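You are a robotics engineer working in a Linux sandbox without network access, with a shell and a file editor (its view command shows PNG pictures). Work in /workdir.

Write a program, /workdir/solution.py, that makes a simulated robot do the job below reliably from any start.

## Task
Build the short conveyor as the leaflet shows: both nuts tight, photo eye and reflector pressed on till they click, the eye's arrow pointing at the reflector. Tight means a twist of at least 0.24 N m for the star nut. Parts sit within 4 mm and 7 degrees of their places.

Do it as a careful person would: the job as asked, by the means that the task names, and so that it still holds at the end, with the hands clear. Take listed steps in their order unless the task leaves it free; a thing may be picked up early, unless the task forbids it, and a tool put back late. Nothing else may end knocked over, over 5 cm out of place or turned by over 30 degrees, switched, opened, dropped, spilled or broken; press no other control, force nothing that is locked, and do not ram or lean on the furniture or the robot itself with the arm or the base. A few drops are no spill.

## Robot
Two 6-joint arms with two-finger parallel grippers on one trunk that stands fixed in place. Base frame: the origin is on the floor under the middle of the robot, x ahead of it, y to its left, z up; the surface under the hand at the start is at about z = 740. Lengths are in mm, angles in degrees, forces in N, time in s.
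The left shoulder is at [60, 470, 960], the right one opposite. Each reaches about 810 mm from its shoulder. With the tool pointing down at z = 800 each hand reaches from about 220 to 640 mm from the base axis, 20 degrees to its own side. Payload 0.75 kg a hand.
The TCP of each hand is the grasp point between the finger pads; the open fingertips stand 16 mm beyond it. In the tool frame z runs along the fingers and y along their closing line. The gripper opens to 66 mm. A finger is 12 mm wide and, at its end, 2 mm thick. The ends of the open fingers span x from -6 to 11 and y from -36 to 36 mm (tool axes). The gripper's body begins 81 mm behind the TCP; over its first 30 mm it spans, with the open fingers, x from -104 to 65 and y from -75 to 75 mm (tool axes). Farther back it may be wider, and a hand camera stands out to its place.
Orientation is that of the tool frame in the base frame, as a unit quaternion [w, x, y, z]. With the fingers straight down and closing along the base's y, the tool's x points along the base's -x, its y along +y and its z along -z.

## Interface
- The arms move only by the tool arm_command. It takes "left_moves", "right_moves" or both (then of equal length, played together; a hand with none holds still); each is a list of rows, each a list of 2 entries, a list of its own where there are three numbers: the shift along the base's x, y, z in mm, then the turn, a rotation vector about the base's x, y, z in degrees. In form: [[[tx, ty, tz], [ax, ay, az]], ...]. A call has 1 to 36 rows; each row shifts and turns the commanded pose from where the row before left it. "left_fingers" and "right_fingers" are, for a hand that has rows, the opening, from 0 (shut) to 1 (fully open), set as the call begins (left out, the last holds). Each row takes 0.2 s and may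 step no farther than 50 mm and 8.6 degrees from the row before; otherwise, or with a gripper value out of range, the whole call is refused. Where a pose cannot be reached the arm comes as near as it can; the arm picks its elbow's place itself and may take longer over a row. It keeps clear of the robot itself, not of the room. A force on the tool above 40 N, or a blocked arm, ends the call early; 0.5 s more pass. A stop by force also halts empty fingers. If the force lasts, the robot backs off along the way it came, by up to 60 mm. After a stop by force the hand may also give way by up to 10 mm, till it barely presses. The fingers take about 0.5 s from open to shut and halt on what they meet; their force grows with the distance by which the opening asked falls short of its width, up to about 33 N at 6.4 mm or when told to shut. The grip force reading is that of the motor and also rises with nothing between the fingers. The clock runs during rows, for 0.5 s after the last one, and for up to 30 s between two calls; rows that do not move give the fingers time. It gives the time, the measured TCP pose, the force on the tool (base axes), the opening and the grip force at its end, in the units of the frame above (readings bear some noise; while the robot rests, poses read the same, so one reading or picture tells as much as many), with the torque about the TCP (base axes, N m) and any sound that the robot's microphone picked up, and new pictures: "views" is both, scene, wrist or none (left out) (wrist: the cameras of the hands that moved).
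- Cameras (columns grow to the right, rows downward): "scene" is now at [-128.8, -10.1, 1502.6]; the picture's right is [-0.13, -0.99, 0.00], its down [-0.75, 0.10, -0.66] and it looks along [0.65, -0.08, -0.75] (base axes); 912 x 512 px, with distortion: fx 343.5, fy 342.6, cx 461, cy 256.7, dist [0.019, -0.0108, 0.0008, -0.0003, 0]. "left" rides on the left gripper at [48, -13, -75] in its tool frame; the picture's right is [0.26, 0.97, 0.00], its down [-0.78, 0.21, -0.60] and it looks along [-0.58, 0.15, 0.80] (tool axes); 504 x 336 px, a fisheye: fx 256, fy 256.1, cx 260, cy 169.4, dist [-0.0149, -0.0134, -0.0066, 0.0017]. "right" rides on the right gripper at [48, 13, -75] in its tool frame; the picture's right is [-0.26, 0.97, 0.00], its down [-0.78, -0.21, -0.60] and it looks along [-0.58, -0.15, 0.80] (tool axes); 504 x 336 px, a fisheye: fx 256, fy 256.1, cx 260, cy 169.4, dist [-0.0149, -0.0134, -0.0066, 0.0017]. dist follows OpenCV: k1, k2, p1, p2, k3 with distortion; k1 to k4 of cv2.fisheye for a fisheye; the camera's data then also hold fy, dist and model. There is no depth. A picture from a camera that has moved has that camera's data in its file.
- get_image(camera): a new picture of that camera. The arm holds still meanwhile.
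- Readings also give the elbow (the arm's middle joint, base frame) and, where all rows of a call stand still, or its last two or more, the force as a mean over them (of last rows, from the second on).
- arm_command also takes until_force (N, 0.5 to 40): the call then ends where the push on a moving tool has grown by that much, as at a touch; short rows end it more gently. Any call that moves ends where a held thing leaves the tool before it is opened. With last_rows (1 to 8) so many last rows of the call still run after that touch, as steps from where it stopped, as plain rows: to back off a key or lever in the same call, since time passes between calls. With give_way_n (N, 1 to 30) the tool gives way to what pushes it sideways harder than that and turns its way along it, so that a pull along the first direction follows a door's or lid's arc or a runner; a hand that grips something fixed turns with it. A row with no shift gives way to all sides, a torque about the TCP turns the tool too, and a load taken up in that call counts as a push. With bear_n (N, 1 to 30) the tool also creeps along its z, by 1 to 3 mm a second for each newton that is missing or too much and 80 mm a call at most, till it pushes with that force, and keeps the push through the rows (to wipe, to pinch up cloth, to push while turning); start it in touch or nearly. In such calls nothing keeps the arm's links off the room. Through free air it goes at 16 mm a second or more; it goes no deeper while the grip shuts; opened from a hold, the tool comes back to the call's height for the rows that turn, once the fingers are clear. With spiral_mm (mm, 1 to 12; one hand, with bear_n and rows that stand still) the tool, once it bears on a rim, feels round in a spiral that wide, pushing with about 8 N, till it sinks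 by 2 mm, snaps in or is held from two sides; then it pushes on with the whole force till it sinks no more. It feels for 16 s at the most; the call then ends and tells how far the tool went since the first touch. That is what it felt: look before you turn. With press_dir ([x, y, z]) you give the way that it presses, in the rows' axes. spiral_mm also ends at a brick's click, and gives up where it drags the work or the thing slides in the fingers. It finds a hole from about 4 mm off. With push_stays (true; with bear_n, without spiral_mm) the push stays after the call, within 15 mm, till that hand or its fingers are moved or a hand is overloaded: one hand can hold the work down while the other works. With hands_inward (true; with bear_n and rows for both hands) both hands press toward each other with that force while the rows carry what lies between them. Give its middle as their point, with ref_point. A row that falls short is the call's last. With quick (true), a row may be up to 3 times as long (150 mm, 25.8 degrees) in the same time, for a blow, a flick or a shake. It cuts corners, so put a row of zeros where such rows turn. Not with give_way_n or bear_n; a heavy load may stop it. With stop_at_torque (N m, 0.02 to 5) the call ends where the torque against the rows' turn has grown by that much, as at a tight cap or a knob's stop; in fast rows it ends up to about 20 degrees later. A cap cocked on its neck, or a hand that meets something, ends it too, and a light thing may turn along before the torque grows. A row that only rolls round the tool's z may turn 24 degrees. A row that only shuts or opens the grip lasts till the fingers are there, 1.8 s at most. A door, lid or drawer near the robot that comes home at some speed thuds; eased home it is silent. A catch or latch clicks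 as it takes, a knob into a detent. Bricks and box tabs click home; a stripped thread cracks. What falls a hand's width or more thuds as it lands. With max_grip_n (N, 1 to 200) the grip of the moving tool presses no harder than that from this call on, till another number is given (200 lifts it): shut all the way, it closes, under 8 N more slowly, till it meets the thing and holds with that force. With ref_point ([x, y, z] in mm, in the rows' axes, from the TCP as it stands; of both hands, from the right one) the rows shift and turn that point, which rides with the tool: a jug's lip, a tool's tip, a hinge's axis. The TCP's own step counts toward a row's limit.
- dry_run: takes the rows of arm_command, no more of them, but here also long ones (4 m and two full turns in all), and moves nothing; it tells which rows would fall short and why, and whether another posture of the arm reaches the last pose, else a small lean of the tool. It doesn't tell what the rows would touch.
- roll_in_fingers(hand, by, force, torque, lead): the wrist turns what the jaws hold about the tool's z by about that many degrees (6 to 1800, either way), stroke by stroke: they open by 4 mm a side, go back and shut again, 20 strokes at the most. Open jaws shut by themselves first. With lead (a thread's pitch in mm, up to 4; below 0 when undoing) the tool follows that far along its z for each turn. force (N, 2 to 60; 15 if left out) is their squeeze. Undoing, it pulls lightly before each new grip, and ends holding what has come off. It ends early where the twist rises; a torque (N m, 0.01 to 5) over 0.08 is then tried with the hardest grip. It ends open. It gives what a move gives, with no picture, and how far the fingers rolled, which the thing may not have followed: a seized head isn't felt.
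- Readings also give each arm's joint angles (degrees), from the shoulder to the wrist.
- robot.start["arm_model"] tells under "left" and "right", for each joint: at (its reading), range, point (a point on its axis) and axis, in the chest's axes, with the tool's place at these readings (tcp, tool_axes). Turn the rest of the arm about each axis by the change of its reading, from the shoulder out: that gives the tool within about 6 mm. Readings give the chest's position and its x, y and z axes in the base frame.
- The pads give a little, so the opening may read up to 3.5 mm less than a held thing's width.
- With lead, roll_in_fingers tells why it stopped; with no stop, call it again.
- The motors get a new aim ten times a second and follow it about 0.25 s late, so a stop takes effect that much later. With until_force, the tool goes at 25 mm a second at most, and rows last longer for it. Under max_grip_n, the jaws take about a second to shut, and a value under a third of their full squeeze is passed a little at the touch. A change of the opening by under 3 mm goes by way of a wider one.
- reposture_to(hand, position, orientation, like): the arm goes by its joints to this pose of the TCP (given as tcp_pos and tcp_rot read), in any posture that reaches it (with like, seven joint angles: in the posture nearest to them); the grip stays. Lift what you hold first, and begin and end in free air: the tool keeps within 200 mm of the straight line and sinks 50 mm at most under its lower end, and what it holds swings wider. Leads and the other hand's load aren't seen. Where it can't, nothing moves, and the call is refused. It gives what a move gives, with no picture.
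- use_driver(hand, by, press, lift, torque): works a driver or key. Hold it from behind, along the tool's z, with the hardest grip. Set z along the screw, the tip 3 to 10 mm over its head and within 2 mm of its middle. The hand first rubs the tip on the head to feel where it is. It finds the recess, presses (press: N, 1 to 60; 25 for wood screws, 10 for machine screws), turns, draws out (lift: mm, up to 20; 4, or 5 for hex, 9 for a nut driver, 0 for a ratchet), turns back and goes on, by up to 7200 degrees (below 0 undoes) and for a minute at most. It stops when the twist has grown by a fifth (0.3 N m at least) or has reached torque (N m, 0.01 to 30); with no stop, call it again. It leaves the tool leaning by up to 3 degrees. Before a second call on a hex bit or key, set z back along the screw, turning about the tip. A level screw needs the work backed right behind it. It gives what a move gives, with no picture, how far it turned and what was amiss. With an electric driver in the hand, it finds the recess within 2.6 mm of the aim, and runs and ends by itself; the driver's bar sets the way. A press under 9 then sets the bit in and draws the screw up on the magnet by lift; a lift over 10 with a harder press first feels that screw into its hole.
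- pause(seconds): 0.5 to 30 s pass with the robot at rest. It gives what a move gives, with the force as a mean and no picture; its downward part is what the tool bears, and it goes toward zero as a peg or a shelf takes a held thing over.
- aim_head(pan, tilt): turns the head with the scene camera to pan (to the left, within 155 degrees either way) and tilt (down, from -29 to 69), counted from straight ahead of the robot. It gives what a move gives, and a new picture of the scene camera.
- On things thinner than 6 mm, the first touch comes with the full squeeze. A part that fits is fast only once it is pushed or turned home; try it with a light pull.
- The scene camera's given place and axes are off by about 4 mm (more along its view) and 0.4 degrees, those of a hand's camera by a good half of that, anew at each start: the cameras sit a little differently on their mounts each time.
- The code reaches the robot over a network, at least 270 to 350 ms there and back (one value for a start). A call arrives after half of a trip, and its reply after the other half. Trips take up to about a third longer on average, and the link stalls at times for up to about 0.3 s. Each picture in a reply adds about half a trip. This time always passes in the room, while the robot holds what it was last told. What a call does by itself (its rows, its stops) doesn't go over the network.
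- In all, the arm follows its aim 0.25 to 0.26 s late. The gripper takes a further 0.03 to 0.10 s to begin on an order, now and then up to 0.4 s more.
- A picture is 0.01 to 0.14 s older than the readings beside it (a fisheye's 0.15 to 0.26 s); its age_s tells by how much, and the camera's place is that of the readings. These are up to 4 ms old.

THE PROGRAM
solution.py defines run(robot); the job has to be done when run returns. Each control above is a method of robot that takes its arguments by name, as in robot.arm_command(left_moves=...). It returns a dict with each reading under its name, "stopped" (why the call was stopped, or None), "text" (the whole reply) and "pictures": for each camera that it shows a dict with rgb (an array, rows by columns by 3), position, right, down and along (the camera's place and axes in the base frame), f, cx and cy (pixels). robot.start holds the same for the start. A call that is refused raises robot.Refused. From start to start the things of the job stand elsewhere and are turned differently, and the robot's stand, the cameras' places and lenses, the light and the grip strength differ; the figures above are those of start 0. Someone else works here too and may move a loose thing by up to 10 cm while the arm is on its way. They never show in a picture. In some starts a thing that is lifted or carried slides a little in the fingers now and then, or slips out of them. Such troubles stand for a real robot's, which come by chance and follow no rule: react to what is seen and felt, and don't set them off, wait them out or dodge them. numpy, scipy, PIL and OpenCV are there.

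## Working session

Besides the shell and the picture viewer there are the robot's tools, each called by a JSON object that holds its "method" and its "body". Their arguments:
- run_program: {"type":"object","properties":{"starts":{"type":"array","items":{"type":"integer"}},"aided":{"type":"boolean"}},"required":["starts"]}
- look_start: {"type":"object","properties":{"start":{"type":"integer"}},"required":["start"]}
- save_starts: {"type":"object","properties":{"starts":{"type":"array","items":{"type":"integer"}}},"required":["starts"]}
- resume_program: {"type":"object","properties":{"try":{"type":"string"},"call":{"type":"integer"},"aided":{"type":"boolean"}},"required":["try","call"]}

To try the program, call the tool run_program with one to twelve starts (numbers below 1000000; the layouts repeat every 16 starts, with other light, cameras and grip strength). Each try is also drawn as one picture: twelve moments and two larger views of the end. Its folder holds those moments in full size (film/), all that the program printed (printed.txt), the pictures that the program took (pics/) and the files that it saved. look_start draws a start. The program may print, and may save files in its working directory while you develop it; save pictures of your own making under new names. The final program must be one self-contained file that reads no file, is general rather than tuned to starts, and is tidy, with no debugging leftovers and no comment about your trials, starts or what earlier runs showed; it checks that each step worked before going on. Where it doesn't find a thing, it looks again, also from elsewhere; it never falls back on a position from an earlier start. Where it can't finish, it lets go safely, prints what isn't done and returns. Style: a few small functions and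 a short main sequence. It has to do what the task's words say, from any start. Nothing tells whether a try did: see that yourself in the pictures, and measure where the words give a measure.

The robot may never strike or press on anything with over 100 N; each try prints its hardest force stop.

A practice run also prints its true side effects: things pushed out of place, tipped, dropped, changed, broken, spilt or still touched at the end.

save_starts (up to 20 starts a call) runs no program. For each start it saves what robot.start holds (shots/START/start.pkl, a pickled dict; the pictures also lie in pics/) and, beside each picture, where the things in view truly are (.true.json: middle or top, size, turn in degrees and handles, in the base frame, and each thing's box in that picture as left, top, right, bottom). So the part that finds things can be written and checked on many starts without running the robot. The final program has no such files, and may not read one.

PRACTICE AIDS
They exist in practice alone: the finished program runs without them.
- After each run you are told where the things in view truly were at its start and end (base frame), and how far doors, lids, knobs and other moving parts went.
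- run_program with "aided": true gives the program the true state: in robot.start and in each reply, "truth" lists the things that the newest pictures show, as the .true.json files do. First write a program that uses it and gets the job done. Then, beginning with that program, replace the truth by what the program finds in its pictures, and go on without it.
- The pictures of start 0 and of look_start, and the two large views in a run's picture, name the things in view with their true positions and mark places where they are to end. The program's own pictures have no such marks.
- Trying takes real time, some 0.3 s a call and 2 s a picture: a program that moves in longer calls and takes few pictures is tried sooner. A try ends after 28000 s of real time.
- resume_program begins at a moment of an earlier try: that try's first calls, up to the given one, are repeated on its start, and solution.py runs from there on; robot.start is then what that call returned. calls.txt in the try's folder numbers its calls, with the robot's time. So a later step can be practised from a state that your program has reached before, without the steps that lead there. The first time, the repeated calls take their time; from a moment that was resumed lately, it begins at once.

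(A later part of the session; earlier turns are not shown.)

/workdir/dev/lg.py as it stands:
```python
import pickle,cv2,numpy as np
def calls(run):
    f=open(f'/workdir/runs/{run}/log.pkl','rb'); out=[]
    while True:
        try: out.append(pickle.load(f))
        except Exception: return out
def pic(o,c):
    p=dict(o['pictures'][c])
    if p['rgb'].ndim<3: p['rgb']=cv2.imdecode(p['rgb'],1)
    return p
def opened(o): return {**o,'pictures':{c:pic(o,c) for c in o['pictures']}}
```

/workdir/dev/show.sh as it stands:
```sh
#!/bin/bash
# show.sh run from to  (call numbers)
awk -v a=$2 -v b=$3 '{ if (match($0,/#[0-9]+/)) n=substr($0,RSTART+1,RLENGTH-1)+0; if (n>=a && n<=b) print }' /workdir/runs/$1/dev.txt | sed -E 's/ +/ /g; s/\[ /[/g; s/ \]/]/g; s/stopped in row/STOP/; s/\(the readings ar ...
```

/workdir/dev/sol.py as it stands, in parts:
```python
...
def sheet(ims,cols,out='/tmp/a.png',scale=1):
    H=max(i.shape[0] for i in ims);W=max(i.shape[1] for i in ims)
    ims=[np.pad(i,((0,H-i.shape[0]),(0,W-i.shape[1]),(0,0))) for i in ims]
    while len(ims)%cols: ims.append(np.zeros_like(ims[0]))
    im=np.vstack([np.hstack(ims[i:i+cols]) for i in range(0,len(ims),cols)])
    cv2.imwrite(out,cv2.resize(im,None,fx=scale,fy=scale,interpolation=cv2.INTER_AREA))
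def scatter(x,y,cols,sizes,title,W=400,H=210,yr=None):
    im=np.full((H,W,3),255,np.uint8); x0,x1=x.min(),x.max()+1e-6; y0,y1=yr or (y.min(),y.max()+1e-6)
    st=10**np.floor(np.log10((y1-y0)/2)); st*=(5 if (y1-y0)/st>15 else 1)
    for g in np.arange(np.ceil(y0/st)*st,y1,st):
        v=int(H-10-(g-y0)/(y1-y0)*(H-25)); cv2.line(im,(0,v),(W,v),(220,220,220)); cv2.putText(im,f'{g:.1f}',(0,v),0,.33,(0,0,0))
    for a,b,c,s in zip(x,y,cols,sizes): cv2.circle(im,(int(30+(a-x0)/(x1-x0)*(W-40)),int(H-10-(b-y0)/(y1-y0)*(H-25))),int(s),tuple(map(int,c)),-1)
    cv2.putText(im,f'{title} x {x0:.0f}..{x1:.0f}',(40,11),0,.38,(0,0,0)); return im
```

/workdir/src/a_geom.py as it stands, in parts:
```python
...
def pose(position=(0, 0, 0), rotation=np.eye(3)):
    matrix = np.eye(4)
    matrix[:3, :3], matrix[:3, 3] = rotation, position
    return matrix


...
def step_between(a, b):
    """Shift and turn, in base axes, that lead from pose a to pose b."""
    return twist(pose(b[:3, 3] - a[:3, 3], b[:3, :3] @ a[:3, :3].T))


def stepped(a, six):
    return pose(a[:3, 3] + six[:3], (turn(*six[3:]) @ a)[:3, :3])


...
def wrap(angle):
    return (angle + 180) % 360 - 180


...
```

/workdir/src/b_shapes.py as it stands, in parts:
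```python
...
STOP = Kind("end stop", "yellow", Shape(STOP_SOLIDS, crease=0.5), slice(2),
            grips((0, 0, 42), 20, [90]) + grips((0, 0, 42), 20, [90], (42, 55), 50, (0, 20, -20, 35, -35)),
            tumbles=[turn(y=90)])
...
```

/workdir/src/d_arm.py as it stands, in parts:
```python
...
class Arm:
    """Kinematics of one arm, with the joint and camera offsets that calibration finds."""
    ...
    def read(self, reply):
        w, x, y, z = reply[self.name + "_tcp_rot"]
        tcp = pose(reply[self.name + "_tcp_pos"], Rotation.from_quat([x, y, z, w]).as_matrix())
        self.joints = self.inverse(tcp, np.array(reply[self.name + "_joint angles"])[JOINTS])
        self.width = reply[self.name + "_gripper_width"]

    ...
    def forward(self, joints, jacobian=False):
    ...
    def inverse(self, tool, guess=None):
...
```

View /workdir/runs/012_start0/film.png

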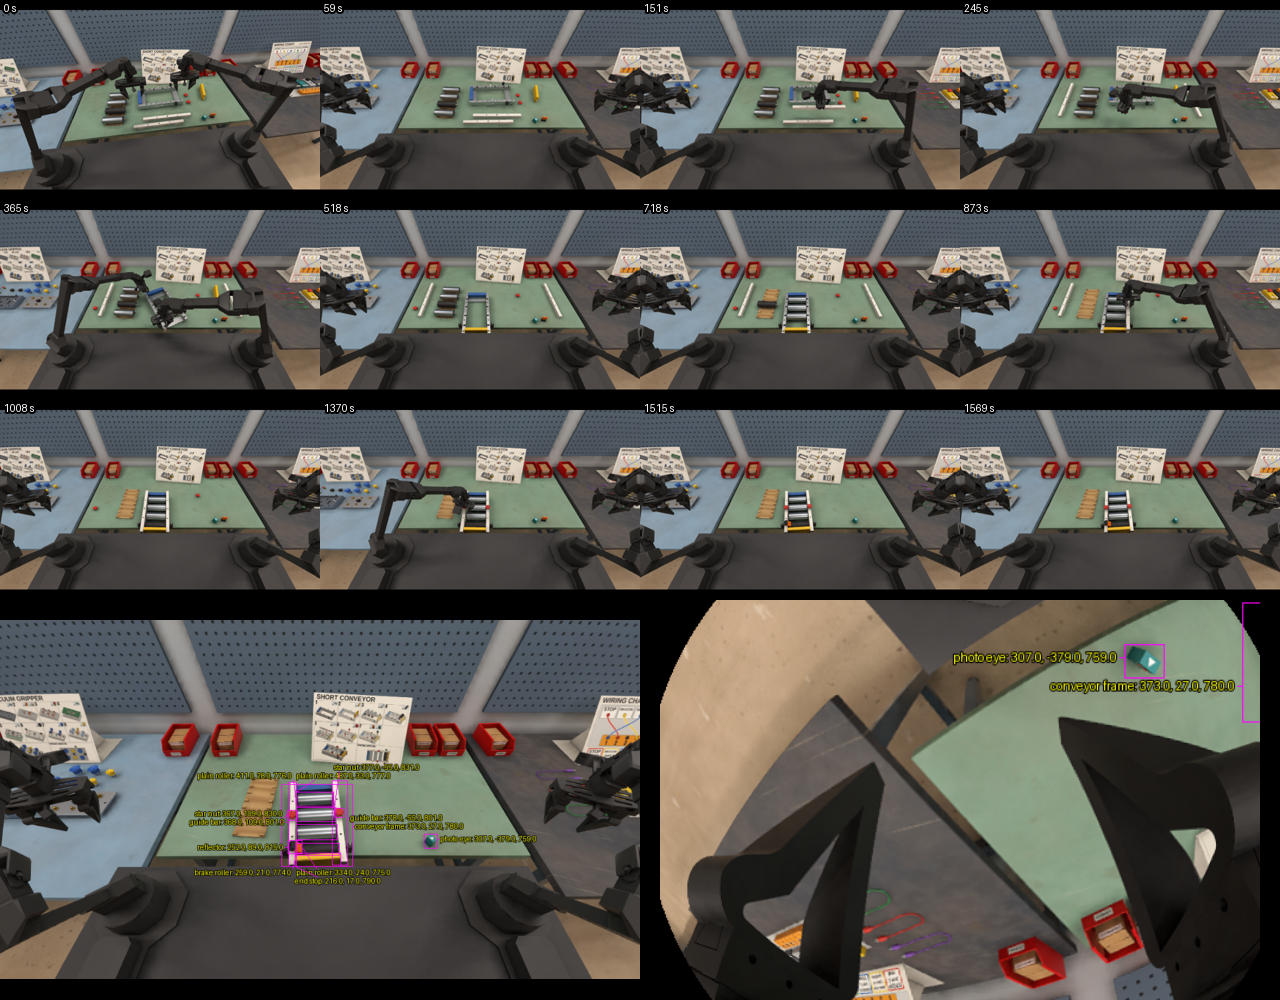

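```bash
cd /workdir && dev/show.sh 012_start0 426 492 150 | grep -vE "fit 0|travel|outlook"; grep -E "^(44[6-9]|450|48[3-6])[ :.]" runs/012_start0/calls.txt | cut -c1-260
```

```text
>step #426 t1008
 >carry #426 t1008 star nut[556.2 -304.3 740. 4. 0.] seat7 
 >pick #426 t1008 star nut[556.2 -304.3 740. 4. 0.] seat7 
 . #427 z114 err [-1.7 -1.7 2.9 0.2 -0.6 0.2] F [-19. -6. -0.] w 65.7 
 >look_at #427 t1013 right star nut[556.2 -304.3 740. 4. 0.]
 T star nut est-true [4.7 -0.6 -0.6] yaw -8.2 true -129 tilt 0 [553. -305. 750.]
 . #429 z68 err [0.6 0.9 1.6 0.2 -0. 0.6] F [5. 2. 5.] w 65.7 
 >look_at #429 t1016 right star nut[557.7 -305.6 739.4 -8.2 0.]
 T star nut est-true [4.6 -0.4 -1.] yaw -8.5 true -129 tilt 0 [553. -305. 750.]
 >close_in #430 t1017 right [557.6 -305.4 763. -158.5 0.] 46
 . #431 z51 err [0.2 0.1 -1.3 0.2 0. 0.1] F [5. 2. 4.] w 45.7 
 . #432 z33 err [-0. -0.3 -1.8 -0.1 0.2 -0.4] F [-1. -1. 5.] w 45.7 
 . #433 z23 err [0.2 -0.8 -2.3 -0.2 0.1 -0.2] F [-4. -2. 5.] w 45.7 
 <pick plan(1.5 right g5 [557.6 -305.4 763. -158.5 0.] None)
 >fit #434 t1024 seat7 
 >line_up #434 t1024 [0. 82. 76. 120. 0.] 11
 . #435 z139 err [-0.6 0.8 -1.2 -0.1 -0.2 0.1] F [-2. -1. -8.] w 30.6 
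 . #436 z139 err [1.5 -1.4 1.2 0.1 0. 0.2] F [-14. -18. -2.] w 30.6 
 . #437 z124 err [-0.5 1.5 -0.3 -0.2 0.5 -0.4] F [0. -1. 4.] w 30.6 
 >look_in_hand #437 t1033
 T star nut est-true [2.2 -2.2 0.5] yaw -61.4 true -122 tilt 1 [370. -39. 853.]
 >look_at_frame #438 t1034 
 T frame est-true [2.4 -2. 1.5] yaw 178.8 true 179 tilt 1 [371. 40. 780.]
 <look_at_frame [373.9 37.8 739.5 178.8 0.8]
 . #439 z136 err [-0.2 -0.1 -3.1 -0.1 -0.3 0.3] F [-2. -2. -10.] w 30.6 
 . #440 z136 err [0.1 0.7 0.8 0.2 0.2 0.2] F [15. 20. -1.] w 30.6 
 . #441 z121 err [-0.4 0.6 1.6 -0.1 -0.2 -0.2] F [2. 4. 6.] w 30.6 
 >look_in_hand #441 t1039
 T star nut est-true [2.6 -2.4 -0.1] yaw -61.4 true -122 tilt 3 [368. -41. 853.]
 . #443 z113 err [-1.4 -0.9 -0.6 -0.1 -0.2 -0.2] F [3. 4. 6.] w 30.6 
 . #444 z108 err [0.2 0.2 0.6 0.2 -0.3 0.4] F [1. 2. 4.] w 30.6 
 . #445 z105 err [-0.3 0.1 -1.2 0.1 0.2 0.2] F [-1. -0. 5.] w 30.6 
 <line_up [370.7 -44.2 834.4 -151.2 1.2]
 >lower #445 t1044 [370.7 -44.2 842.4 -151.2 1.2] 3
 . #446 z102 err [-0.1 -0.4 -2. -0. 0.2 0.1] F [2. 2. 9.] w 30.6 
 <lower True
 >let_go #451 t1134 right 40
 . #453 z168 err [1. 1.7 5.6 0.9 -0.6 -0.1] F [-1. -1. -8.] w 39.7 
 >check #453 t1137 right star nut[370.2 -51.4 844.1 147.8 1.9] seat7
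 >look_at_frame #455 t1140 
 T frame est-true [3.4 -2. -0.5] yaw 178.7 true 179 tilt 1 [371. 40. 780.]
 <look_at_frame [374.7 37.9 737.5 178.7 0.4]
 T star nut est-true [4.9 -2.1 -5.] yaw 178.7 true 125 tilt 1 [368. -42. 831.]
>survey #455 t1140
 . #457 z310 err [3.3 3.2 -1. 0.2 0.5 0.1] F [-6. 5. -9.] w 65.8 
>step #458 t1153
 >carry #458 t1153 star nut[420. 510. 740. -90. 0.] seat8 
 >pick #458 t1153 star nut[420. 510. 740. -90. 0.] seat8 
 . #459 z114 err [-2.3 1. 0.8 0.3 -0.4 0.2] F [-12. -0. 2.] w 65.7 
 >look_at #459 t1156 left star nut[420. 510. 740. -90. 0.]
 T star nut est-true [4.2 -1.5 -0.1] yaw -90.1 true -90 tilt 0 [420. 512. 750.]
 . #461 z69 err [3. 0.5 2.5 0.1 -0.4 -0.2] F [-1. 0. 5.] w 65.7 
 >look_at #461 t1159 left star nut[424.2 510.5 739.9 -90.1 0.]
 T star nut est-true [4. -1.5 -0.6] yaw -90.2 true -90 tilt 0 [420. 512. 750.]
 >close_in #462 t1160 left [424. 510.5 763.4 179.8 0.] 46
 . #463 z51 err [1.2 -1.5 -0.4 -0.3 0.3 -0.1] F [4. -0. 6.] w 45.9 
 . #464 z33 err [-1.2 -0.3 -1.7 -0.3 -0.1 -0.] F [3. -0. 5.] w 45.9 
 . #465 z23 err [0.4 -0.1 -1.2 0.2 -0. 0.1] F [-11. -0. 6.] w 45.9 
 <pick plan(1.0 left g5 [424. 510.5 763.4 179.8 0.] None)
 >fit #466 t1166 seat8 
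 >line_up #466 t1166 [0. -82. 76. 60. 0.] 11
 . #467 z127 err [1.8 -1.2 -0.9 0.1 -0.3 -0.3] F [-1. 1. -10.] w 30.6 
 . #468 z127 err [-2.2 -1.7 2.3 -0.3 0.1 0.1] F [-11. 14. -0.] w 30.6 
 >look_in_hand #468 t1175
 T star nut est-true [2.3 -1. -0.] yaw -121.2 true -121 tilt 1 [371. 119. 858.]
 >look_at_frame #469 t1176 
 T frame est-true [3.2 -1.9 0.6] yaw 178.8 true 179 tilt 1 [371. 40. 780.]
 <look_at_frame [374.8 38.1 738.6 178.8 0.8]
 . #470 z137 err [-0.5 1.1 2.4 0.2 -0.1 0.] F [-1. 1. -9.] w 30.6 
 . #471 z137 err [0.1 0.1 0.8 0.2 -0. -0.1] F [3. -3. 5.] w 30.6 
 . #472 z122 err [0.3 0.3 -1. 0.2 -0.1 0.2] F [3. -2. 5.] w 30.6 
 >look_in_hand #472 t1180
 T star nut est-true [2.6 -1.6 -0.9] yaw -121.0 true -121 tilt 1 [373. 122. 850.]
 . #474 z115 err [-0.8 -0.5 0.3 0. 0.1 0.2] F [1. -3. 4.] w 30.6 
 . #475 z110 err [0. 0.5 -0.7 -0.1 -0.1 -0.1] F [2. -4. 5.] w 30.6 
 . #476 z107 err [1.3 -0.9 -1.3 -0.1 -0.1 -0.1] F [-10. 12. 2.] w 30.6 
 . #477 z122 err [0.7 -0.1 -1.2 -0.1 -0.1 0.2] F [3. -5. -6.] w 30.6 
 >look_in_hand #477 t1186
 T star nut est-true [2.5 -1.1 -1.] yaw -121.0 true -121 tilt 1 [374. 121. 852.]
 . #479 z115 err [-2.2 0.7 -1.2 -0. 0. -0.1] F [3. -3. 6.] w 30.6 
 . #480 z110 err [-2.4 1.2 -3.9 0.5 0.5 -0.3] F [-11. 12. 3.] w 30.6 
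 . #481 z107 err [0. -0.6 -1.1 -0. -0.1 0.] F [-9. 9. 2.] w 30.6 
 <line_up [376.6 120. 836. 148.9 0.6]
 >lower #481 t1191 [376.6 120. 844. 148.9 0.6] 3
 . #482 z104 err [0.4 -0.5 -1. -0.2 0. 0.] F [2. -3. 5.] w 31.0 
 <lower True
 >let_go #487 t1371 left 40
 . #489 z89 err [-0.3 -6.2 8.4 -1. -0.7 -0.7] F [-0. 1. -8.] w 40.0 
 >check #489 t1375 left star nut[383.4 123.6 762.5 70. 2.7] seat8
 >look_at_frame #491 t1377 
 T frame est-true [5.6 -1.8 -0.1] yaw 178.9 true 179 tilt 1 [371. 40. 780.]
 <look_at_frame [376.8 38.3 738. 178.9 0.4]
 T star nut est-true [6.4 -1.7 -5.] yaw 178.9 true 39 tilt 1 [372. 122. 831.]
>survey #491 t1377
 . #492 z144 err [3.1 -2.1 4. -0.2 -0.6 -0.2] F [-1. 1. -8.] w 66.1 
446 1045.1 s arm_command
447 1062.1 s arm_command
448 1124.5 s roll_in_fingers
449 1129.9 s roll_in_fingers
450 1132.2 s roll_in_fingers
483 1208.8 s arm_command
484 1289.8 s roll_in_fingers
485 1308.9 s roll_in_fingers
486 1369.5 s roll_in_fingers
```

```bash
cd /workdir && cat > dev/rd.py <<'E'
import sys; sys.path.insert(0,'/workdir/dev')
from lg import *
np.set_printoptions(precision=1,suppress=True,linewidth=200)
C=calls(sys.argv[1]); a,b=int(sys.argv[2]),int(sys.argv[3]); h=sys.argv[4]; what=sys.argv[5] if len(sys.argv)>5 else None
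from scipy.spatial.transform import Rotation as R
for n,tag,name,kw,o in C[a:b+1]:
    q=o[h+'_tcp_rot']; M=R.from_quat(q[1:]+q[:1]).as_matrix()
    k={x:y for x,y in kw.items() if not x.endswith('moves') and x!='hand'}
    T=[(t['centre'],t['yaw'],t['tilt']) for t in o.get('truth') or [] if what and what in t['name']]
    print(n,'%.0fs'%o['time_s'],name[:4],k or '',np.array(o[h+'_tcp_pos']),'yaw %.0f'%np.degrees(np.arctan2(M[1,0],M[0,0])),'j6',o[h+'_joint angles'][6],'w',o[h+'_gripper_width'],'F',np.array(o[h+'_wrist_force']).round(),'Mz',o[h+'_moment'][2],T or '',o.get('sound',''))
E
python3 dev/rd.py 012_start0 445 455 right nut; python3 dev/rd.py 012_start0 482 488 left nut; python3 - <<'E'
import sys; sys.path.insert(0,'/workdir/dev')
from lg import *
C=calls('012_start0'); print(C[448][4].keys()); print([l for l in C[448][4]['text'].split('\n') if not l.startswith('left')])
E
```

```text
445 1044s arm_  [368.  -49.8 843.4] yaw -153 j6 24.7 w 30.6 F [-1. -0.  5.] Mz 0.07 [([420.0, 512.0, 750.0], -90.0, 0), ([368.0, -42.0, 835.0], -121.0, 2)] 
446 1045s arm_  [368.2 -50.3 839.6] yaw -153 j6 24.7 w 30.6 F [2. 2. 9.] Mz 0.07 [([420.0, 512.0, 750.0], -90.0, 0), ([368.0, -42.0, 831.0], -120.0, 1)] 
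447 1062s arm_ {'bear_n': 6, 'spiral_mm': 3} [369.4 -49.8 838.5] yaw -153 j6 24.5 w 30.3 F [ 4. 17. 11.] Mz 0.1 [([420.0, 512.0, 750.0], -90.0, 0), ([368.0, -42.0, 831.0], -120.0, 1)] 
448 1124s roll {'by': 1800, 'torque': 0.4, 'lead': 1.25} [367.4 -55.2 862.6] yaw 57 j6 175.0 w 65.5 F [-10. -14.  -3.] Mz 0.05 [([420.0, 512.0, 750.0], -90.0, 0), ([368.0, -42.0, 831.0], 125.0, 1)] 
449 1130s roll {'by': 1800, 'torque': 0.4, 'lead': 1.25} [367.4 -55.8 862.2] yaw 56 j6 175.3 w 0.0 F [-1. -1. -1.] Mz -0.01 [([420.0, 512.0, 750.0], -90.0, 0), ([368.0, -42.0, 831.0], 125.0, 1)] 
450 1132s roll {'by': 1800, 'torque': 0.4, 'lead': 1.25} [367.6 -55.7 862.3] yaw 56 j6 175.3 w 0.0 F [-0. -0. -0.] Mz -0.01 [([420.0, 512.0, 750.0], -90.0, 0), ([368.0, -42.0, 831.0], 125.0, 1)] 
451 1134s arm_ {'views': 'wrist'} [367.7 -55.7 862.4] yaw 56 j6 175.3 w 0.0 F [-1.  0. -0.] Mz -0.04 [([420.0, 512.0, 750.0], -90.0, 0), ([368.0, -42.0, 831.0], 125.0, 1)] 
452 1135s arm_ {'right_fingers': 0.6060606060606061} [368.1 -55.3 862.4] yaw 56 j6 175.3 w 39.7 F [2. 4. 1.] Mz 0.02 [([420.0, 512.0, 750.0], -90.0, 0), ([368.0, -42.0, 831.0], 125.0, 1)] 
453 1137s arm_  [369.8 -51.8 912.8] yaw 57 j6 175.3 w 39.7 F [-1. -1. -8.] Mz -0.02 [([420.0, 512.0, 750.0], -90.0, 0), ([368.0, -42.0, 831.0], 125.0, 1)] 
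454 1139s arm_ {'right_fingers': 1.0} [370.  -51.3 915.2] yaw 57 j6 175.3 w 65.8 F [-2. -3. -8.] Mz 0.02 [([420.0, 512.0, 750.0], -90.0, 0), ([368.0, -42.0, 831.0], 125.0, 1)] 
455 1140s arm_ {'views': 'wrist'} [370.1 -50.9 915.9] yaw 57 j6 175.3 w 65.8 F [-1. -1. -8.] Mz 0.01 [([420.0, 512.0, 750.0], -90.0, 0), ([368.0, -42.0, 831.0], 125.0, 1)] 
482 1192s arm_  [374.9 122.6 841.4] yaw 145 j6 15.3 w 31.0 F [ 2. -3.  5.] Mz 0.02 [([373.0, 122.0, 832.0], -123.0, 2), ([368.0, -42.0, 831.0], 125.0, 1)] 
483 1209s arm_ {'bear_n': 6, 'spiral_mm': 3} [375.8 122.5 839.4] yaw 144 j6 14.9 w 30.8 F [ 0. -1.  2.] Mz -0.04 [([373.0, 122.0, 831.0], -125.0, 1), ([369.0, -42.0, 831.0], 125.0, 1)] 
484 1290s roll {'by': 1800, 'torque': 0.4, 'lead': 1.25} [377.8 123.7 806.6] yaw -40 j6 -169.6 w 65.7 F [-6.  5.  4.] Mz 0.04 [([373.0, 122.0, 831.0], 51.0, 1), ([368.0, -42.0, 831.0], 125.0, 1)] 
485 1309s roll {'by': 1800, 'torque': 0.4, 'lead': 1.25} [375.2 123.8 804.6] yaw -8 j6 -136.8 w 21.0 F [ 5. -4.  2.] Mz 0.04 [([373.0, 122.0, 831.0], 51.0, 1), ([368.0, -42.0, 831.0], 125.0, 1)] 
486 1370s roll {'by': 1800, 'torque': 0.4, 'lead': 1.25} [380.  125.5 782.9] yaw -24 j6 -152.8 w 65.3 F [ 5. -2.  0.] Mz 0.11 [([372.0, 122.0, 831.0], 39.0, 1), ([368.0, -42.0, 831.0], 125.0, 1)] 
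487 1371s arm_ {'views': 'wrist'} [380.  125.5 782.9] yaw -24 j6 -152.8 w 65.3 F [ 5. -3.  1.] Mz 0.12 [([372.0, 122.0, 831.0], 39.0, 1), ([368.0, -42.0, 831.0], 125.0, 1)] 
488 1372s arm_ {'left_fingers': 0.6060606060606061} [378.8 124.5 782.8] yaw -25 j6 -153.1 w 40.0 F [-4.  5. -1.] Mz -0.07 [([372.0, 122.0, 831.0], 39.0, 1), ([368.0, -42.0, 831.0], 125.0, 1)] 
dict_keys(['stopped', 'text', 'time_s', 'left_tcp_pos', 'left_tcp_rot', 'left_wrist_force', 'left_moment', 'left_gripper_width', 'left_grip_force', 'left_joint angles', 'left_elbow', 'right_tcp_pos', 'right_tcp_rot', 'right_wrist_force', 'right_moment', 'right_gripper_width', 'right_grip_force', 'right_joint angles', 'right_elbow', 'chest position', 'chest axes', 'head pan, tilt', 'fingers rolled', 'strokes', 'truth', 'pictures'])
['time_s: 1124.5', 'right_tcp_pos: [367.4, -55.2, 862.6]', 'right_tcp_rot: [-0.009, 0.88, 0.473, -0.04]', 'right_wrist_force: [-10.5, -13.8, -2.9]', 'right_moment: [0.19, -0.24, 0.05]', 'right_gripper_width: 65.5', 'right_grip_force: 0.1', 'right_joint angles: [52.4, 41.0, 0.0, 65.6, 2.9, 77.1, 175.0]', 'right_elbow: [208.1, -279.5, 1144.2]', 'chest position: [0.1, -0.0, 959.9]', 'chest axes: [[1.0, 0.0, 0.0], [0.0, 1.0, 0.0], [0.0, 0.0, 1.0]]', 'head pan, tilt: [-0.1, 50.0]', 'stopped: the force on the tool changed by as much as was asked; the commanded pose is now the measured one', 'fingers rolled: 132.0', 'strokes: 4']
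```

```bash
cd /workdir && dev/show.sh 012_start0 511 541 150 | grep -vE "travel|outlook"; python3 dev/rd.py 012_start0 531 538 right refl
```

```text
>step #511 t1426
 >carry #511 t1426 reflector[395. -510. 740. 0. 0.] seat9 
 >pick #511 t1426 reflector[395. -510. 740. 0. 0.] seat9 
 . #512 z123 err [1.7 -4.4 3.6 -0.1 0. -0.2] F [-11. -2. 2.] w 65.6 
 >look_at #512 t1435 right reflector[395. -510. 740. 0. 0.]
 fit 0513_0 0.81 [1.5 -0.7 -0.6 -0. 0. 0.2]
 T reflector est-true [6.5 -1.7 -0.6] yaw 0.2 true 0 tilt 0 [390. -509. 762.]
 . #514 z95 err [6.6 1.9 4.4 0.3 -0.8 0.2] F [4. 1. 6.] w 65.6 
 . #515 z80 err [-0.7 -0.5 -1.5 0. -0.2 -0.1] F [3. 2. 7.] w 65.6 
 >look_at #515 t1440 right reflector[396.5 -510.7 739.4 0.2 0.]
 fit 0516_0 0.86 [-0.1 -0.7 -0.9 -0. -0. 0.1]
 T reflector est-true [6.4 -2.4 -1.5] yaw 0.4 true 0 tilt 0 [390. -509. 762.]
 >close_in #516 t1440 right [396.4 -508.3 777. 90.4 20.] 50
 . #517 z63 err [-0.8 1. -1.6 -0.1 0.1 -0.3] F [4. 2. 6.] w 49.8 
 . #518 z46 err [-0.9 -0.6 -0.8 -0. 0.2 -0.4] F [1. 1. 6.] w 49.8 
 . #519 z37 err [-0.7 -0.6 -0.8 0.1 0.1 -0.1] F [-1. 1. 6.] w 49.8 
 <pick plan(9.9 right g18 [396.4 -508.3 777. 90.4 20.] None)
 >fit #520 t1447 seat9 
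 >line_up #520 t1447 [114. -108. 66. 180. 0.] 13
 . #521 z140 err [-1.6 -0.5 -0.8 -0.1 -0.6 -0.2] F [-2. 1. -10.] w 32.8 
 . #522 z140 err [1.2 1.2 9. 0.4 -0.7 0.4] F [-9. -24. -1.] w 32.8 
 . #523 z132 err [-0.5 2.2 5.3 0.5 -0.1 0.4] F [2. 5. 5.] w 32.8 
 >look_in_hand #523 t1460
 fit 0524_0 0.62 [-0.4 -0.1 -0.9 -0. 0.5 0.]
 fit 0524_1 0.74 [-0.2 -0.2 -1.2 -0.1 0.8 -0.]
 fit 0524_2 0.69 [1.5 -0.2 -2.1 -0.2 1.4 0.1]
 fit 0524_3 0.72 [-2.9 -0.1 0.6 -0.1 -2. 0.1]
 fit 0524_4 0.68 [1.6 -0.1 0.7 -0.1 1.6 0.1]
 fit 0524_5 0.66 [3.1 -0.1 0.8 -0.1 0.6 0.1]
 fit 0524_6 0.71 [-1.7 -0.1 2.3 -0.2 -2.1 0.1]
 fit 0524_7 0.37 [-2.9 -0.1 1.1 -0.1 -2.2 0.1]
 fit 0524_8 0.50 [0.2 -0.1 -0.4 -0. 0.7 -0.]
 fit 0524_9 0.41 [-0.5 -0. -0.4 0. 0.5 -0.]
 fit 0524_10 0.34 [2.3 0. 0.8 0. -1.3 -0.]
 fit 0524_11 0.43 [-2.1 -0.1 -0.8 -0. 1. -0.]
 fit 0524_12 0.31 [1.1 -0. 0.2 0. -0.7 -0.]
 fit 0524_13 0.35 [-0.1 -0.1 -0. -0.1 -0.2 0.]
 fit 0524_14 0.30 [1.4 -0.2 0.2 -0.2 -0.7 0.]
 fit 0524_15 0.32 [-1.3 -0. -0.1 -0. 0.7 -0.]
 T reflector est-true [2.4 -0.1 -0.4] yaw -0.7 true 179 tilt 1 [262. 151. 862.]
 >look_at_frame #524 t1461 
 fit 0524_16 0.57 [-1.7 -1.4 1.1 -0.2 -0.3 0.5]
 fit 0524_17 0.58 [-1.7 -2.1 -2.6 -0.3 -0.3 0.5]
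 fit 0524_18 0.31 [-2.2 -2.5 0.3 0.2 0.3 -1.4]
 T frame est-true [3.9 -3.6 4.4] yaw 179.4 true 179 tilt 1 [371. 40. 780.]
 <look_at_frame [375.1 36.2 742.4 179.4 0.4]
 . #525 z147 err [-0.5 -1.1 0.6 0.1 0. 0.2] F [-2. -2. -8.] w 32.8 
 . #526 z147 err [1.8 0.7 4. 0.6 -0.1 -0.4] F [15. 34. -0.] w 32.8 
 . #527 z132 err [1. 2.1 2.6 0.5 -0.4 -0.] F [2. 5. 6.] w 32.8 
 >look_in_hand #527 t1466
 fit 0528_0 0.78 [0.1 -0. -0.1 -0. 0. -0.]
 T reflector est-true [2.7 -0. -0.6] yaw -0.6 true 179 tilt 1 [260. 148. 860.]
 fit 0528_1 0.53 [0.1 -0.1 -0.2 -0. -0. 0.]
 . #529 z124 err [-1.5 -0.6 -2.1 -0.2 0.2 -0.2] F [14. 33. -1.] w 32.8 
 . #530 z119 err [-1.7 -0.5 -4.4 -0.2 0.2 -0.1] F [-6. -15. 1.] w 32.8 
 . #531 z116 err [0. 0.2 -1.4 -0.1 0.1 -0.1] F [-12. -30. -1.] w 32.8 
 <line_up [261.5 143.2 843.4 -90.5 20.5]
 >lower #531 t1471 [261.5 143.2 848.4 -90.5 20.5] 8
 . #532 z112 err [1.4 1.9 4.4 0.2 -0.2 -0.2] F [9. 23. -1.] w 32.8 
 . #534 z108 err [-1.6 -2.9 -0.4 -0. -0.3 0.9] F [-6. -18. 6.] w 32.8 
 <lower True
 >let_go #536 t1497 right 44
 . #538 z126 err [-8.7 -8.8 -39.1 -3.1 1. 1.3] F [13. 36. -8.] w 44.4 
 >check #538 t1501 right reflector[261.5 147.2 810.9 0.4 1.3] seat9
 >look_at_frame #540 t1503 
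 fit 0540_0 0.23 [-1.7 -0.4 -3.2 -0. 0.3 -1.3]
 fit 0540_1 0.21 [0.7 -0.9 1. 0.1 0.1 -0.5]
 fit 0540_2 0.22 [1. -2.7 -0.1 0.1 0.2 -0.8]
 !look_at_frame the frame isn't where it was
 !check the frame isn't where it was
 !fit the frame isn't where it was
 !carry the frame isn't where it was
 !step the frame isn't where it was
>clear_hands #540 t1503
 >let_go #540 t1503 right 66
531 1471s arm_  [264.4 137.6 854.1] yaw -93 j6 -22.2 w 32.8 F [-12. -30.  -1.] Mz -0.06 [([259.0, 147.0, 841.0], 179.0, 0)] 
532 1473s arm_  [265.8 139.2 855.8] yaw -93 j6 -22.2 w 32.8 F [ 9. 23. -1.] Mz 0.01 [([261.0, 148.0, 843.0], 179.0, 1)] 
533 1492s arm_ {'bear_n': 8, 'spiral_mm': 4, 'press_dir': [0, 0, -1]} [269.5 141.9 845.7] yaw -93 j6 -23.6 w 32.8 F [13. 26. 12.] Mz 0.05 [([264.0, 152.0, 835.0], 178.0, 2)] 
534 1493s arm_  [262.9 134.4 847.1] yaw -92 j6 -23.7 w 32.8 F [ -6. -18.   6.] Mz -0.05 [([258.0, 144.0, 836.0], 180.0, 6)] 
535 1496s arm_ {'bear_n': 20, 'press_dir': [0, 0, -1]} [263.8 137.4 846.3] yaw -92 j6 -23.8 w 32.8 F [ 6.  9. 20.] Mz 0.04 [([258.0, 146.0, 835.0], 180.0, 5)] 
536 1497s arm_ {'views': 'wrist'} [263.7 138.1 846.2] yaw -92 j6 -23.8 w 32.8 F [ 4.  6. 20.] Mz 0.05 [([258.0, 147.0, 835.0], 180.0, 5)] 
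537 1499s arm_ {'right_fingers': 0.6666666666666666} [259.7 133.7 823. ] yaw -92 j6 -23.7 w 43.6 F [ 5. 12.  8.] Mz 0.06 [([256.0, 112.0, 815.0], 179.0, 130)] 
538 1501s arm_  [250.2 110.1 826.7] yaw -91 j6 -25.1 w 44.4 F [13. 36. -8.] Mz 0.3 [([252.0, 89.0, 815.0], -176.0, 131)] 
```

```bash
cd /workdir/dev && cat > t30.py <<'E'
from sol import *
rows={'left':[],'right':[]}
def tcp(o,h):
    w,x,y,z=o[h+'_tcp_rot']; return pose(o[h+'_tcp_pos'],Rotation.from_quat([x,y,z,w]).as_matrix())
for run in sys.argv[1:]:
    C=calls(run); st=opened(C[0][4]); res=[]
    for h in rows:
        arm=Arm(h,st); cmd=tcp(st,h); D=[]
        for n,tag,name,kw,o in C[1:]:
            if name=='roll_in_fingers' and kw['hand']==h: break
            if h+'_moves' not in kw: continue
            if o['stopped'] or 'bear_n' in kw or 'short' in o['text']: break
            for s,t in kw[h+'_moves']: cmd=stepped(cmd,np.r_[s,t])
            arm.read(o); _,J=arm.forward(arm.joints,True)
            tau=J[:3].T@np.array(o[h+'_wrist_force'])/1000*57.3+J[3:].T@np.array(o[h+'_moment'])
            lead=wrap(arm.inverse(cmd,arm.joints)-arm.joints)
            out=np.linalg.norm((arm.forward(arm.joints)[:3,3]-arm.shoulder)[:2])
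            D.append(np.r_[lead,tau,out,arm.joints])
        D=np.array(D); line=f'{run} {h} n{len(D)} '
        for j in range(6):
            A=np.c_[D[:,6+j],D[:,12]/500,np.ones(len(D))]
            x=least_squares(lambda x:A@x-D[:,j],np.zeros(3),loss='soft_l1',f_scale=.05).x
            line+=f'| {x[0]:.3f} {x[1]:.2f} {x[2]:.2f} s{1.48*np.median(abs(A@x-D[:,j])):.2f} '
        print(line)
E
python3 t30.py 012_start0 012_start1 012_start2 012_start4 012_start7
```

```text
012_start0 left n109 | -0.128 -1.64 2.01 s0.34 | -0.148 -0.15 1.12 s1.14 | -0.036 -3.05 1.57 s1.13 | -0.757 -0.50 -0.93 s1.12 | -0.110 2.34 -2.11 s0.87 | -7.727 -1.58 2.72 s1.55 
012_start0 right n147 | -0.278 -0.06 0.48 s0.24 | -0.204 -0.66 0.88 s0.74 | -0.099 -2.16 1.44 s0.50 | -0.916 -0.16 -0.71 s0.59 | 0.014 1.37 -1.30 s0.67 | -1.804 0.27 0.47 s0.54 
012_start1 left n59 | -0.195 -0.59 0.88 s0.12 | -0.179 -0.26 0.83 s0.76 | -0.094 -1.56 1.04 s0.45 | -0.468 0.55 -1.53 s0.25 | 0.057 1.00 -1.48 s0.50 | -2.424 -1.25 2.01 s0.34 
012_start1 right n61 | -0.038 -1.26 1.92 s0.18 | -0.214 0.44 0.31 s0.84 | -0.039 -2.33 1.86 s0.73 | -0.117 -0.26 -1.29 s0.35 | -0.090 0.84 -1.71 s0.90 | -6.194 -1.11 2.46 s0.59 
012_start2 left n64 | 0.003 -0.39 0.60 s0.34 | -0.168 0.34 0.90 s0.45 | -0.023 -1.04 -0.25 s0.56 | -1.251 0.37 -0.97 s0.86 | -0.080 1.72 -1.69 s0.56 | 1.675 -1.26 1.82 s0.91 
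012_start2 right n58 | -0.263 0.12 0.17 s0.18 | -0.099 0.29 0.57 s0.43 | -0.093 -1.65 0.85 s0.66 | 0.302 -0.15 -0.83 s0.34 | 0.042 1.26 -1.33 s0.41 | -2.248 -0.03 0.74 s0.30 
012_start4 left n84 | 0.004 -0.84 1.24 s0.40 | -0.127 0.42 0.51 s0.65 | -0.095 -1.58 0.41 s0.82 | 0.910 0.15 -1.18 s0.83 | 0.030 1.22 -1.34 s0.88 | -9.597 -1.19 2.08 s0.80 
012_start4 right n79 | 0.062 -1.32 1.63 s0.31 | -0.269 -0.70 1.20 s0.93 | -0.080 -1.83 0.45 s0.52 | -0.397 0.23 -1.26 s0.34 | 0.002 1.86 -1.53 s0.49 | -4.900 -1.63 2.42 s0.53 
012_start7 left n59 | -0.117 -1.24 1.37 s0.21 | -0.164 0.35 0.67 s0.66 | -0.123 -1.81 0.28 s0.75 | 1.036 1.90 -2.23 s0.99 | 0.045 1.11 -0.77 s0.48 | 1.274 -2.08 2.41 s0.84 
012_start7 right n78 | -0.256 -0.54 0.90 s0.28 | -0.277 0.79 -0.35 s0.93 | -0.090 -2.34 1.60 s0.53 | -0.907 -0.48 -0.55 s0.37 | 0.023 0.97 -0.96 s0.63 | -3.460 -0.08 0.78 s0.36 
```

```bash
cd /workdir/dev && cat > t31.py <<'E'
from sol import *
def tcp(o,h):
    w,x,y,z=o[h+'_tcp_rot']; return pose(o[h+'_tcp_pos'],Rotation.from_quat([x,y,z,w]).as_matrix())
ims=[]
for h in ('left','right'):
  D=[]
  for run in sys.argv[1:]:
    C=calls(run); st=opened(C[0][4]); arm=Arm(h,st); last=None
    for n,tag,name,kw,o in C[1:]:
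        arm.read(o); T,J=arm.forward(arm.joints,True)
        tau=J[:3].T@np.array(o[h+'_wrist_force'])/1000*57.3+J[3:].T@np.array(o[h+'_moment'])
        if last and h+'_moves' in kw and not(o['stopped'] or 'bear_n' in kw):
            cmd=last[0]
            for s,t in kw[h+'_moves']: cmd=stepped(cmd,np.r_[s,t])
            if 1<np.abs(step_between(last[0],cmd)).max()<40:
                D.append(np.r_[wrap(arm.inverse(cmd,arm.joints)-arm.joints),tau-last[1]])
        last=T,tau
  D=np.array(D); line=f'{h} n{len(D)} '
  for j in range(6):
    x=least_squares(lambda x:D[:,6+j]*x-D[:,j],np.zeros(1),loss='soft_l1',f_scale=.05).x
    line+=f'| {x[0]:.3f} s{1.48*np.median(abs(D[:,6+j]*x-D[:,j])):.2f} '
    if h=='left': ims.append(scatter(D[:,6+j],D[:,j],[(0,0,255)]*len(D),[1]*len(D),f'j{j}',yr=np.percentile(D[:,j],(.5,99.5))))
  print(line)
sheet(ims,3)
E
python3 t31.py 012_start0 012_start1 012_start7
```

```text
Traceback (most recent call last):
  File "/workdir/dev/t31.py", line 22, in <module>
    if h=='left': ims.append(scatter(D[:,6+j],D[:,j],[(0,0,255)]*len(D),[1]*len(D),f'j{j}',yr=np.percentile(D[:,j],(.5,99.5))))
                             ~~~~~~~^^^^^^^^^^^^^^^^^^^^^^^^^^^^^^^^^^^^^^^^^^^^^^^^^^^^^^^^^^^^^^^^^^^^^^^^^^^^^^^^^^^^^^^^^^
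  File "/workdir/dev/sol.py", line 19, in scatter
    im=np.full((H,W,3),255,np.uint8); x0,x1=x.min(),x.max()+1e-6; y0,y1=yr or (y.min(),y.max()+1e-6)
                                                                        ^^^^^^^^^^^^^^^^^^^^^^^^^^^^
ValueError: The truth value of an array with more than one element is ambiguous. Use a.any() or a.all()
```

View /tmp/a.png

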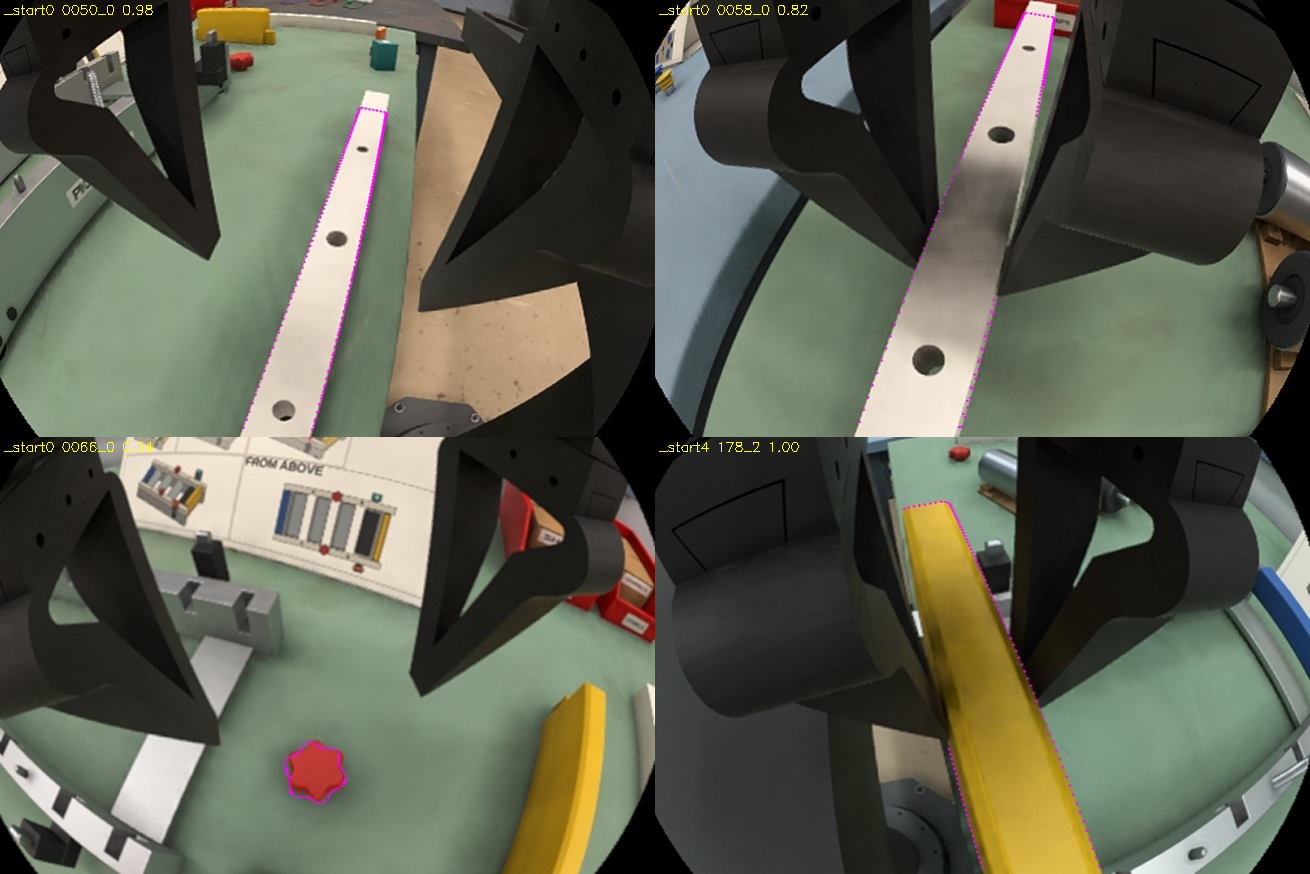

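```bash
cd /workdir/dev && sed -i 's/yr=np.percentile(D\[:,j\],(.5,99.5))/yr=tuple(np.percentile(D[:,j],(.5,99.5)))/' t31.py && python3 t31.py 012_start0 012_start1 012_start7
```

```text
left n416 | -0.054 s0.15 | -0.075 s0.26 | -0.091 s0.33 | -0.107 s0.23 | -0.020 s0.32 | -1.638 s0.33 
right n278 | -0.063 s0.17 | -0.066 s0.26 | -0.082 s0.36 | -0.125 s0.22 | 0.005 s0.35 | -1.562 s0.29 
```

View /tmp/a.png

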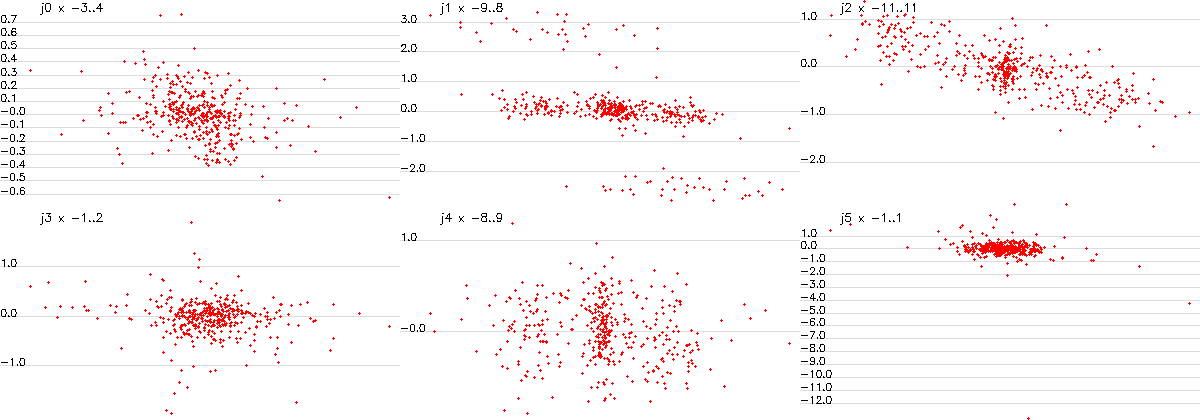

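```bash
cd /workdir && cat > dev/ev.sh <<'E'
#!/bin/bash
# events of a run
grep -E "^ >carry|^ >drag|^ *!step|^ *~" runs/$1/dev.txt | sed -E 's/ +/ /g; s/\[ /[/g; s/ \]/]/g; s/stopped in row/STOP/; s/\(the readings are.*//; s/; the commanded pose is.*//; s/the (left|right) tool went since the first touch//; s/it sank and bears again, or is held from two sides/sank/; s/the force on the tool passed its limit at//' | cut -c1-${2:-110}
E
chmod +x dev/ev.sh; for s in 4 5 2; do echo == $s; dev/ev.sh 012_start$s; done
```

```text
== 4
 >carry #24 t104 guide bar[268.7 -58.8 740. 90.1 0.] seat5 
 >carry #43 t177 guide bar[341.4 -12.6 739.9 93.4 0.] seat6 
 >carry #65 t226 star nut[440. -272.4 740. 12. 0.] seat8 
 >carry #86 t278 star nut[295. 0. 740. -30. 0.] seat8 
 >carry #109 t336 reflector[357.5 -443.8 740. -8.9 0.] seat9 
 >carry #128 t382 reflector[295. -30. 740. 60. 0.] seat9 
 >drag #147 t429 
 >carry #173 t509 end stop[527.1 -343.5 740.4 20.9 0.] seat0 
 >carry #210 t580 plain roller[586.4 357.4 768.9 19. 0.] seat1 
 ~ #234 : [-1.5, 2.9, -0.2] | STOP 4 (left hand):  40 N 
 >carry #243 t662 plain roller[510.8 330.1 768.9 20.1 0.] seat2 
 >carry #275 t722 plain roller[378.7 284.7 769.1 19.3 0.] seat3 
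 >carry #318 t806 brake roller[337. 41.7 769. 1.7 0.] seat4 
 !step the brake roller isn't where it was
 >carry #322 t824 brake roller[337. 41.7 769. 1.7 0.] seat4 
 !step the brake roller isn't where it was
 >carry #328 t844 brake roller[337. 41.7 769. 1.7 0.] seat4 
 !step the brake roller isn't where it was
 >carry #332 t860 brake roller[337. 41.7 769. 1.7 0.] seat4 
 !step the brake roller isn't where it was
== 5
 >carry #24 t101 guide bar[364.6 29.2 740.1 92.1 0.] seat5 
 >carry #47 t185 guide bar[305.3 186.9 739.8 87.3 0.] seat6 
 >carry #65 t228 star nut[318.6 -204.4 740. 20. 0.] seat8 
 >carry #83 t270 star nut[320. -30. 740. -30. 0.] seat8 
 >drag #103 t315 
 !step the frame isn't where it was
 >drag #136 t396 
 !step the frame isn't where it was
 >drag #142 t420 
 !step the frame isn't where it was
 >drag #148 t445 
 !step the frame isn't where it was
== 2
 >carry #24 t98 guide bar[361.7 -69.6 739.7 91.6 0.] seat5 
 >carry #43 t170 guide bar[298.3 -70.2 739.9 93.3 0.] seat6 
 >carry #67 t226 star nut[477.5 -337.4 740. 0. 0.] seat8 
 >carry #86 t269 star nut[320. -30. 740. -30. 0.] seat8 
 >drag #104 t312 
 >drag #129 t383 
 >carry #154 t448 end stop[611.6 -452.1 740. 88.3 0.] seat0 
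 >carry #186 t511 plain roller[552. 263.2 768.9 16.6 0.] seat1 
 >carry #219 t576 plain roller[398. 225.9 768.8 14.9 0.] seat2 
 >carry #254 t635 plain roller[628.6 281.6 769.1 13.8 0.] seat3 
 >carry #292 t702 brake roller[473.8 243.9 769. 13.7 0.] seat4 
 >carry #324 t758 guide bar[520. -630. 740. 0. 0.] seat5 
 >carry #361 t823 guide bar[495. 450. 740. 0. 0.] seat6 
 ~ #384 : [-1.6, 1.4, -11.1] | STOP 4 (left hand): sank
 ~ #386 : [-0.2, 2.0, -0.9]
 >carry #394 t903 star nut[383.8 -381.7 740. -4. 0.] seat7 
 ~ #416 : [0.1, 0.1, -1.0]
 ~ #417 fingers rolled: 133.0 | strokes: 5 | stopped: the arm has no room for the strokes
 ~ #418 fingers rolled: 1.0 | strokes: 5 | stopped: the arm has no room for the strokes
 ~ #419 fingers rolled: 0.0 | strokes: 0 | stopped: the grip shut on nothing
 ~ #422 STOP 6 (right hand):  40 N 
 !step STOP 6 (right hand):  40 N 
 ~ #426 STOP 10 (right hand):  40 N 
 ~~~~^^^^^^^
 ~~~~~~~~~~~~~~^^
 ~^^^^^^^^^^^^^
 ~~~~~~~~~^^^^^
 ~~~~~~~~~~~^^^^^^^^^^^^^^^^^^
 ~^^^^^^^^^^^^^
 ~~~~~~~~~~~~~~~^^^^^^^^^^^^^^^^^^^^^^^^^^^^^^^^^^^^^^^^^^^^^^^^^^^^^
 ~~~~~~~~~^^^^^^^^^^^^^^^^^^^^^^^^^^^^^^^^^^^^^^^^^^^^^^
```

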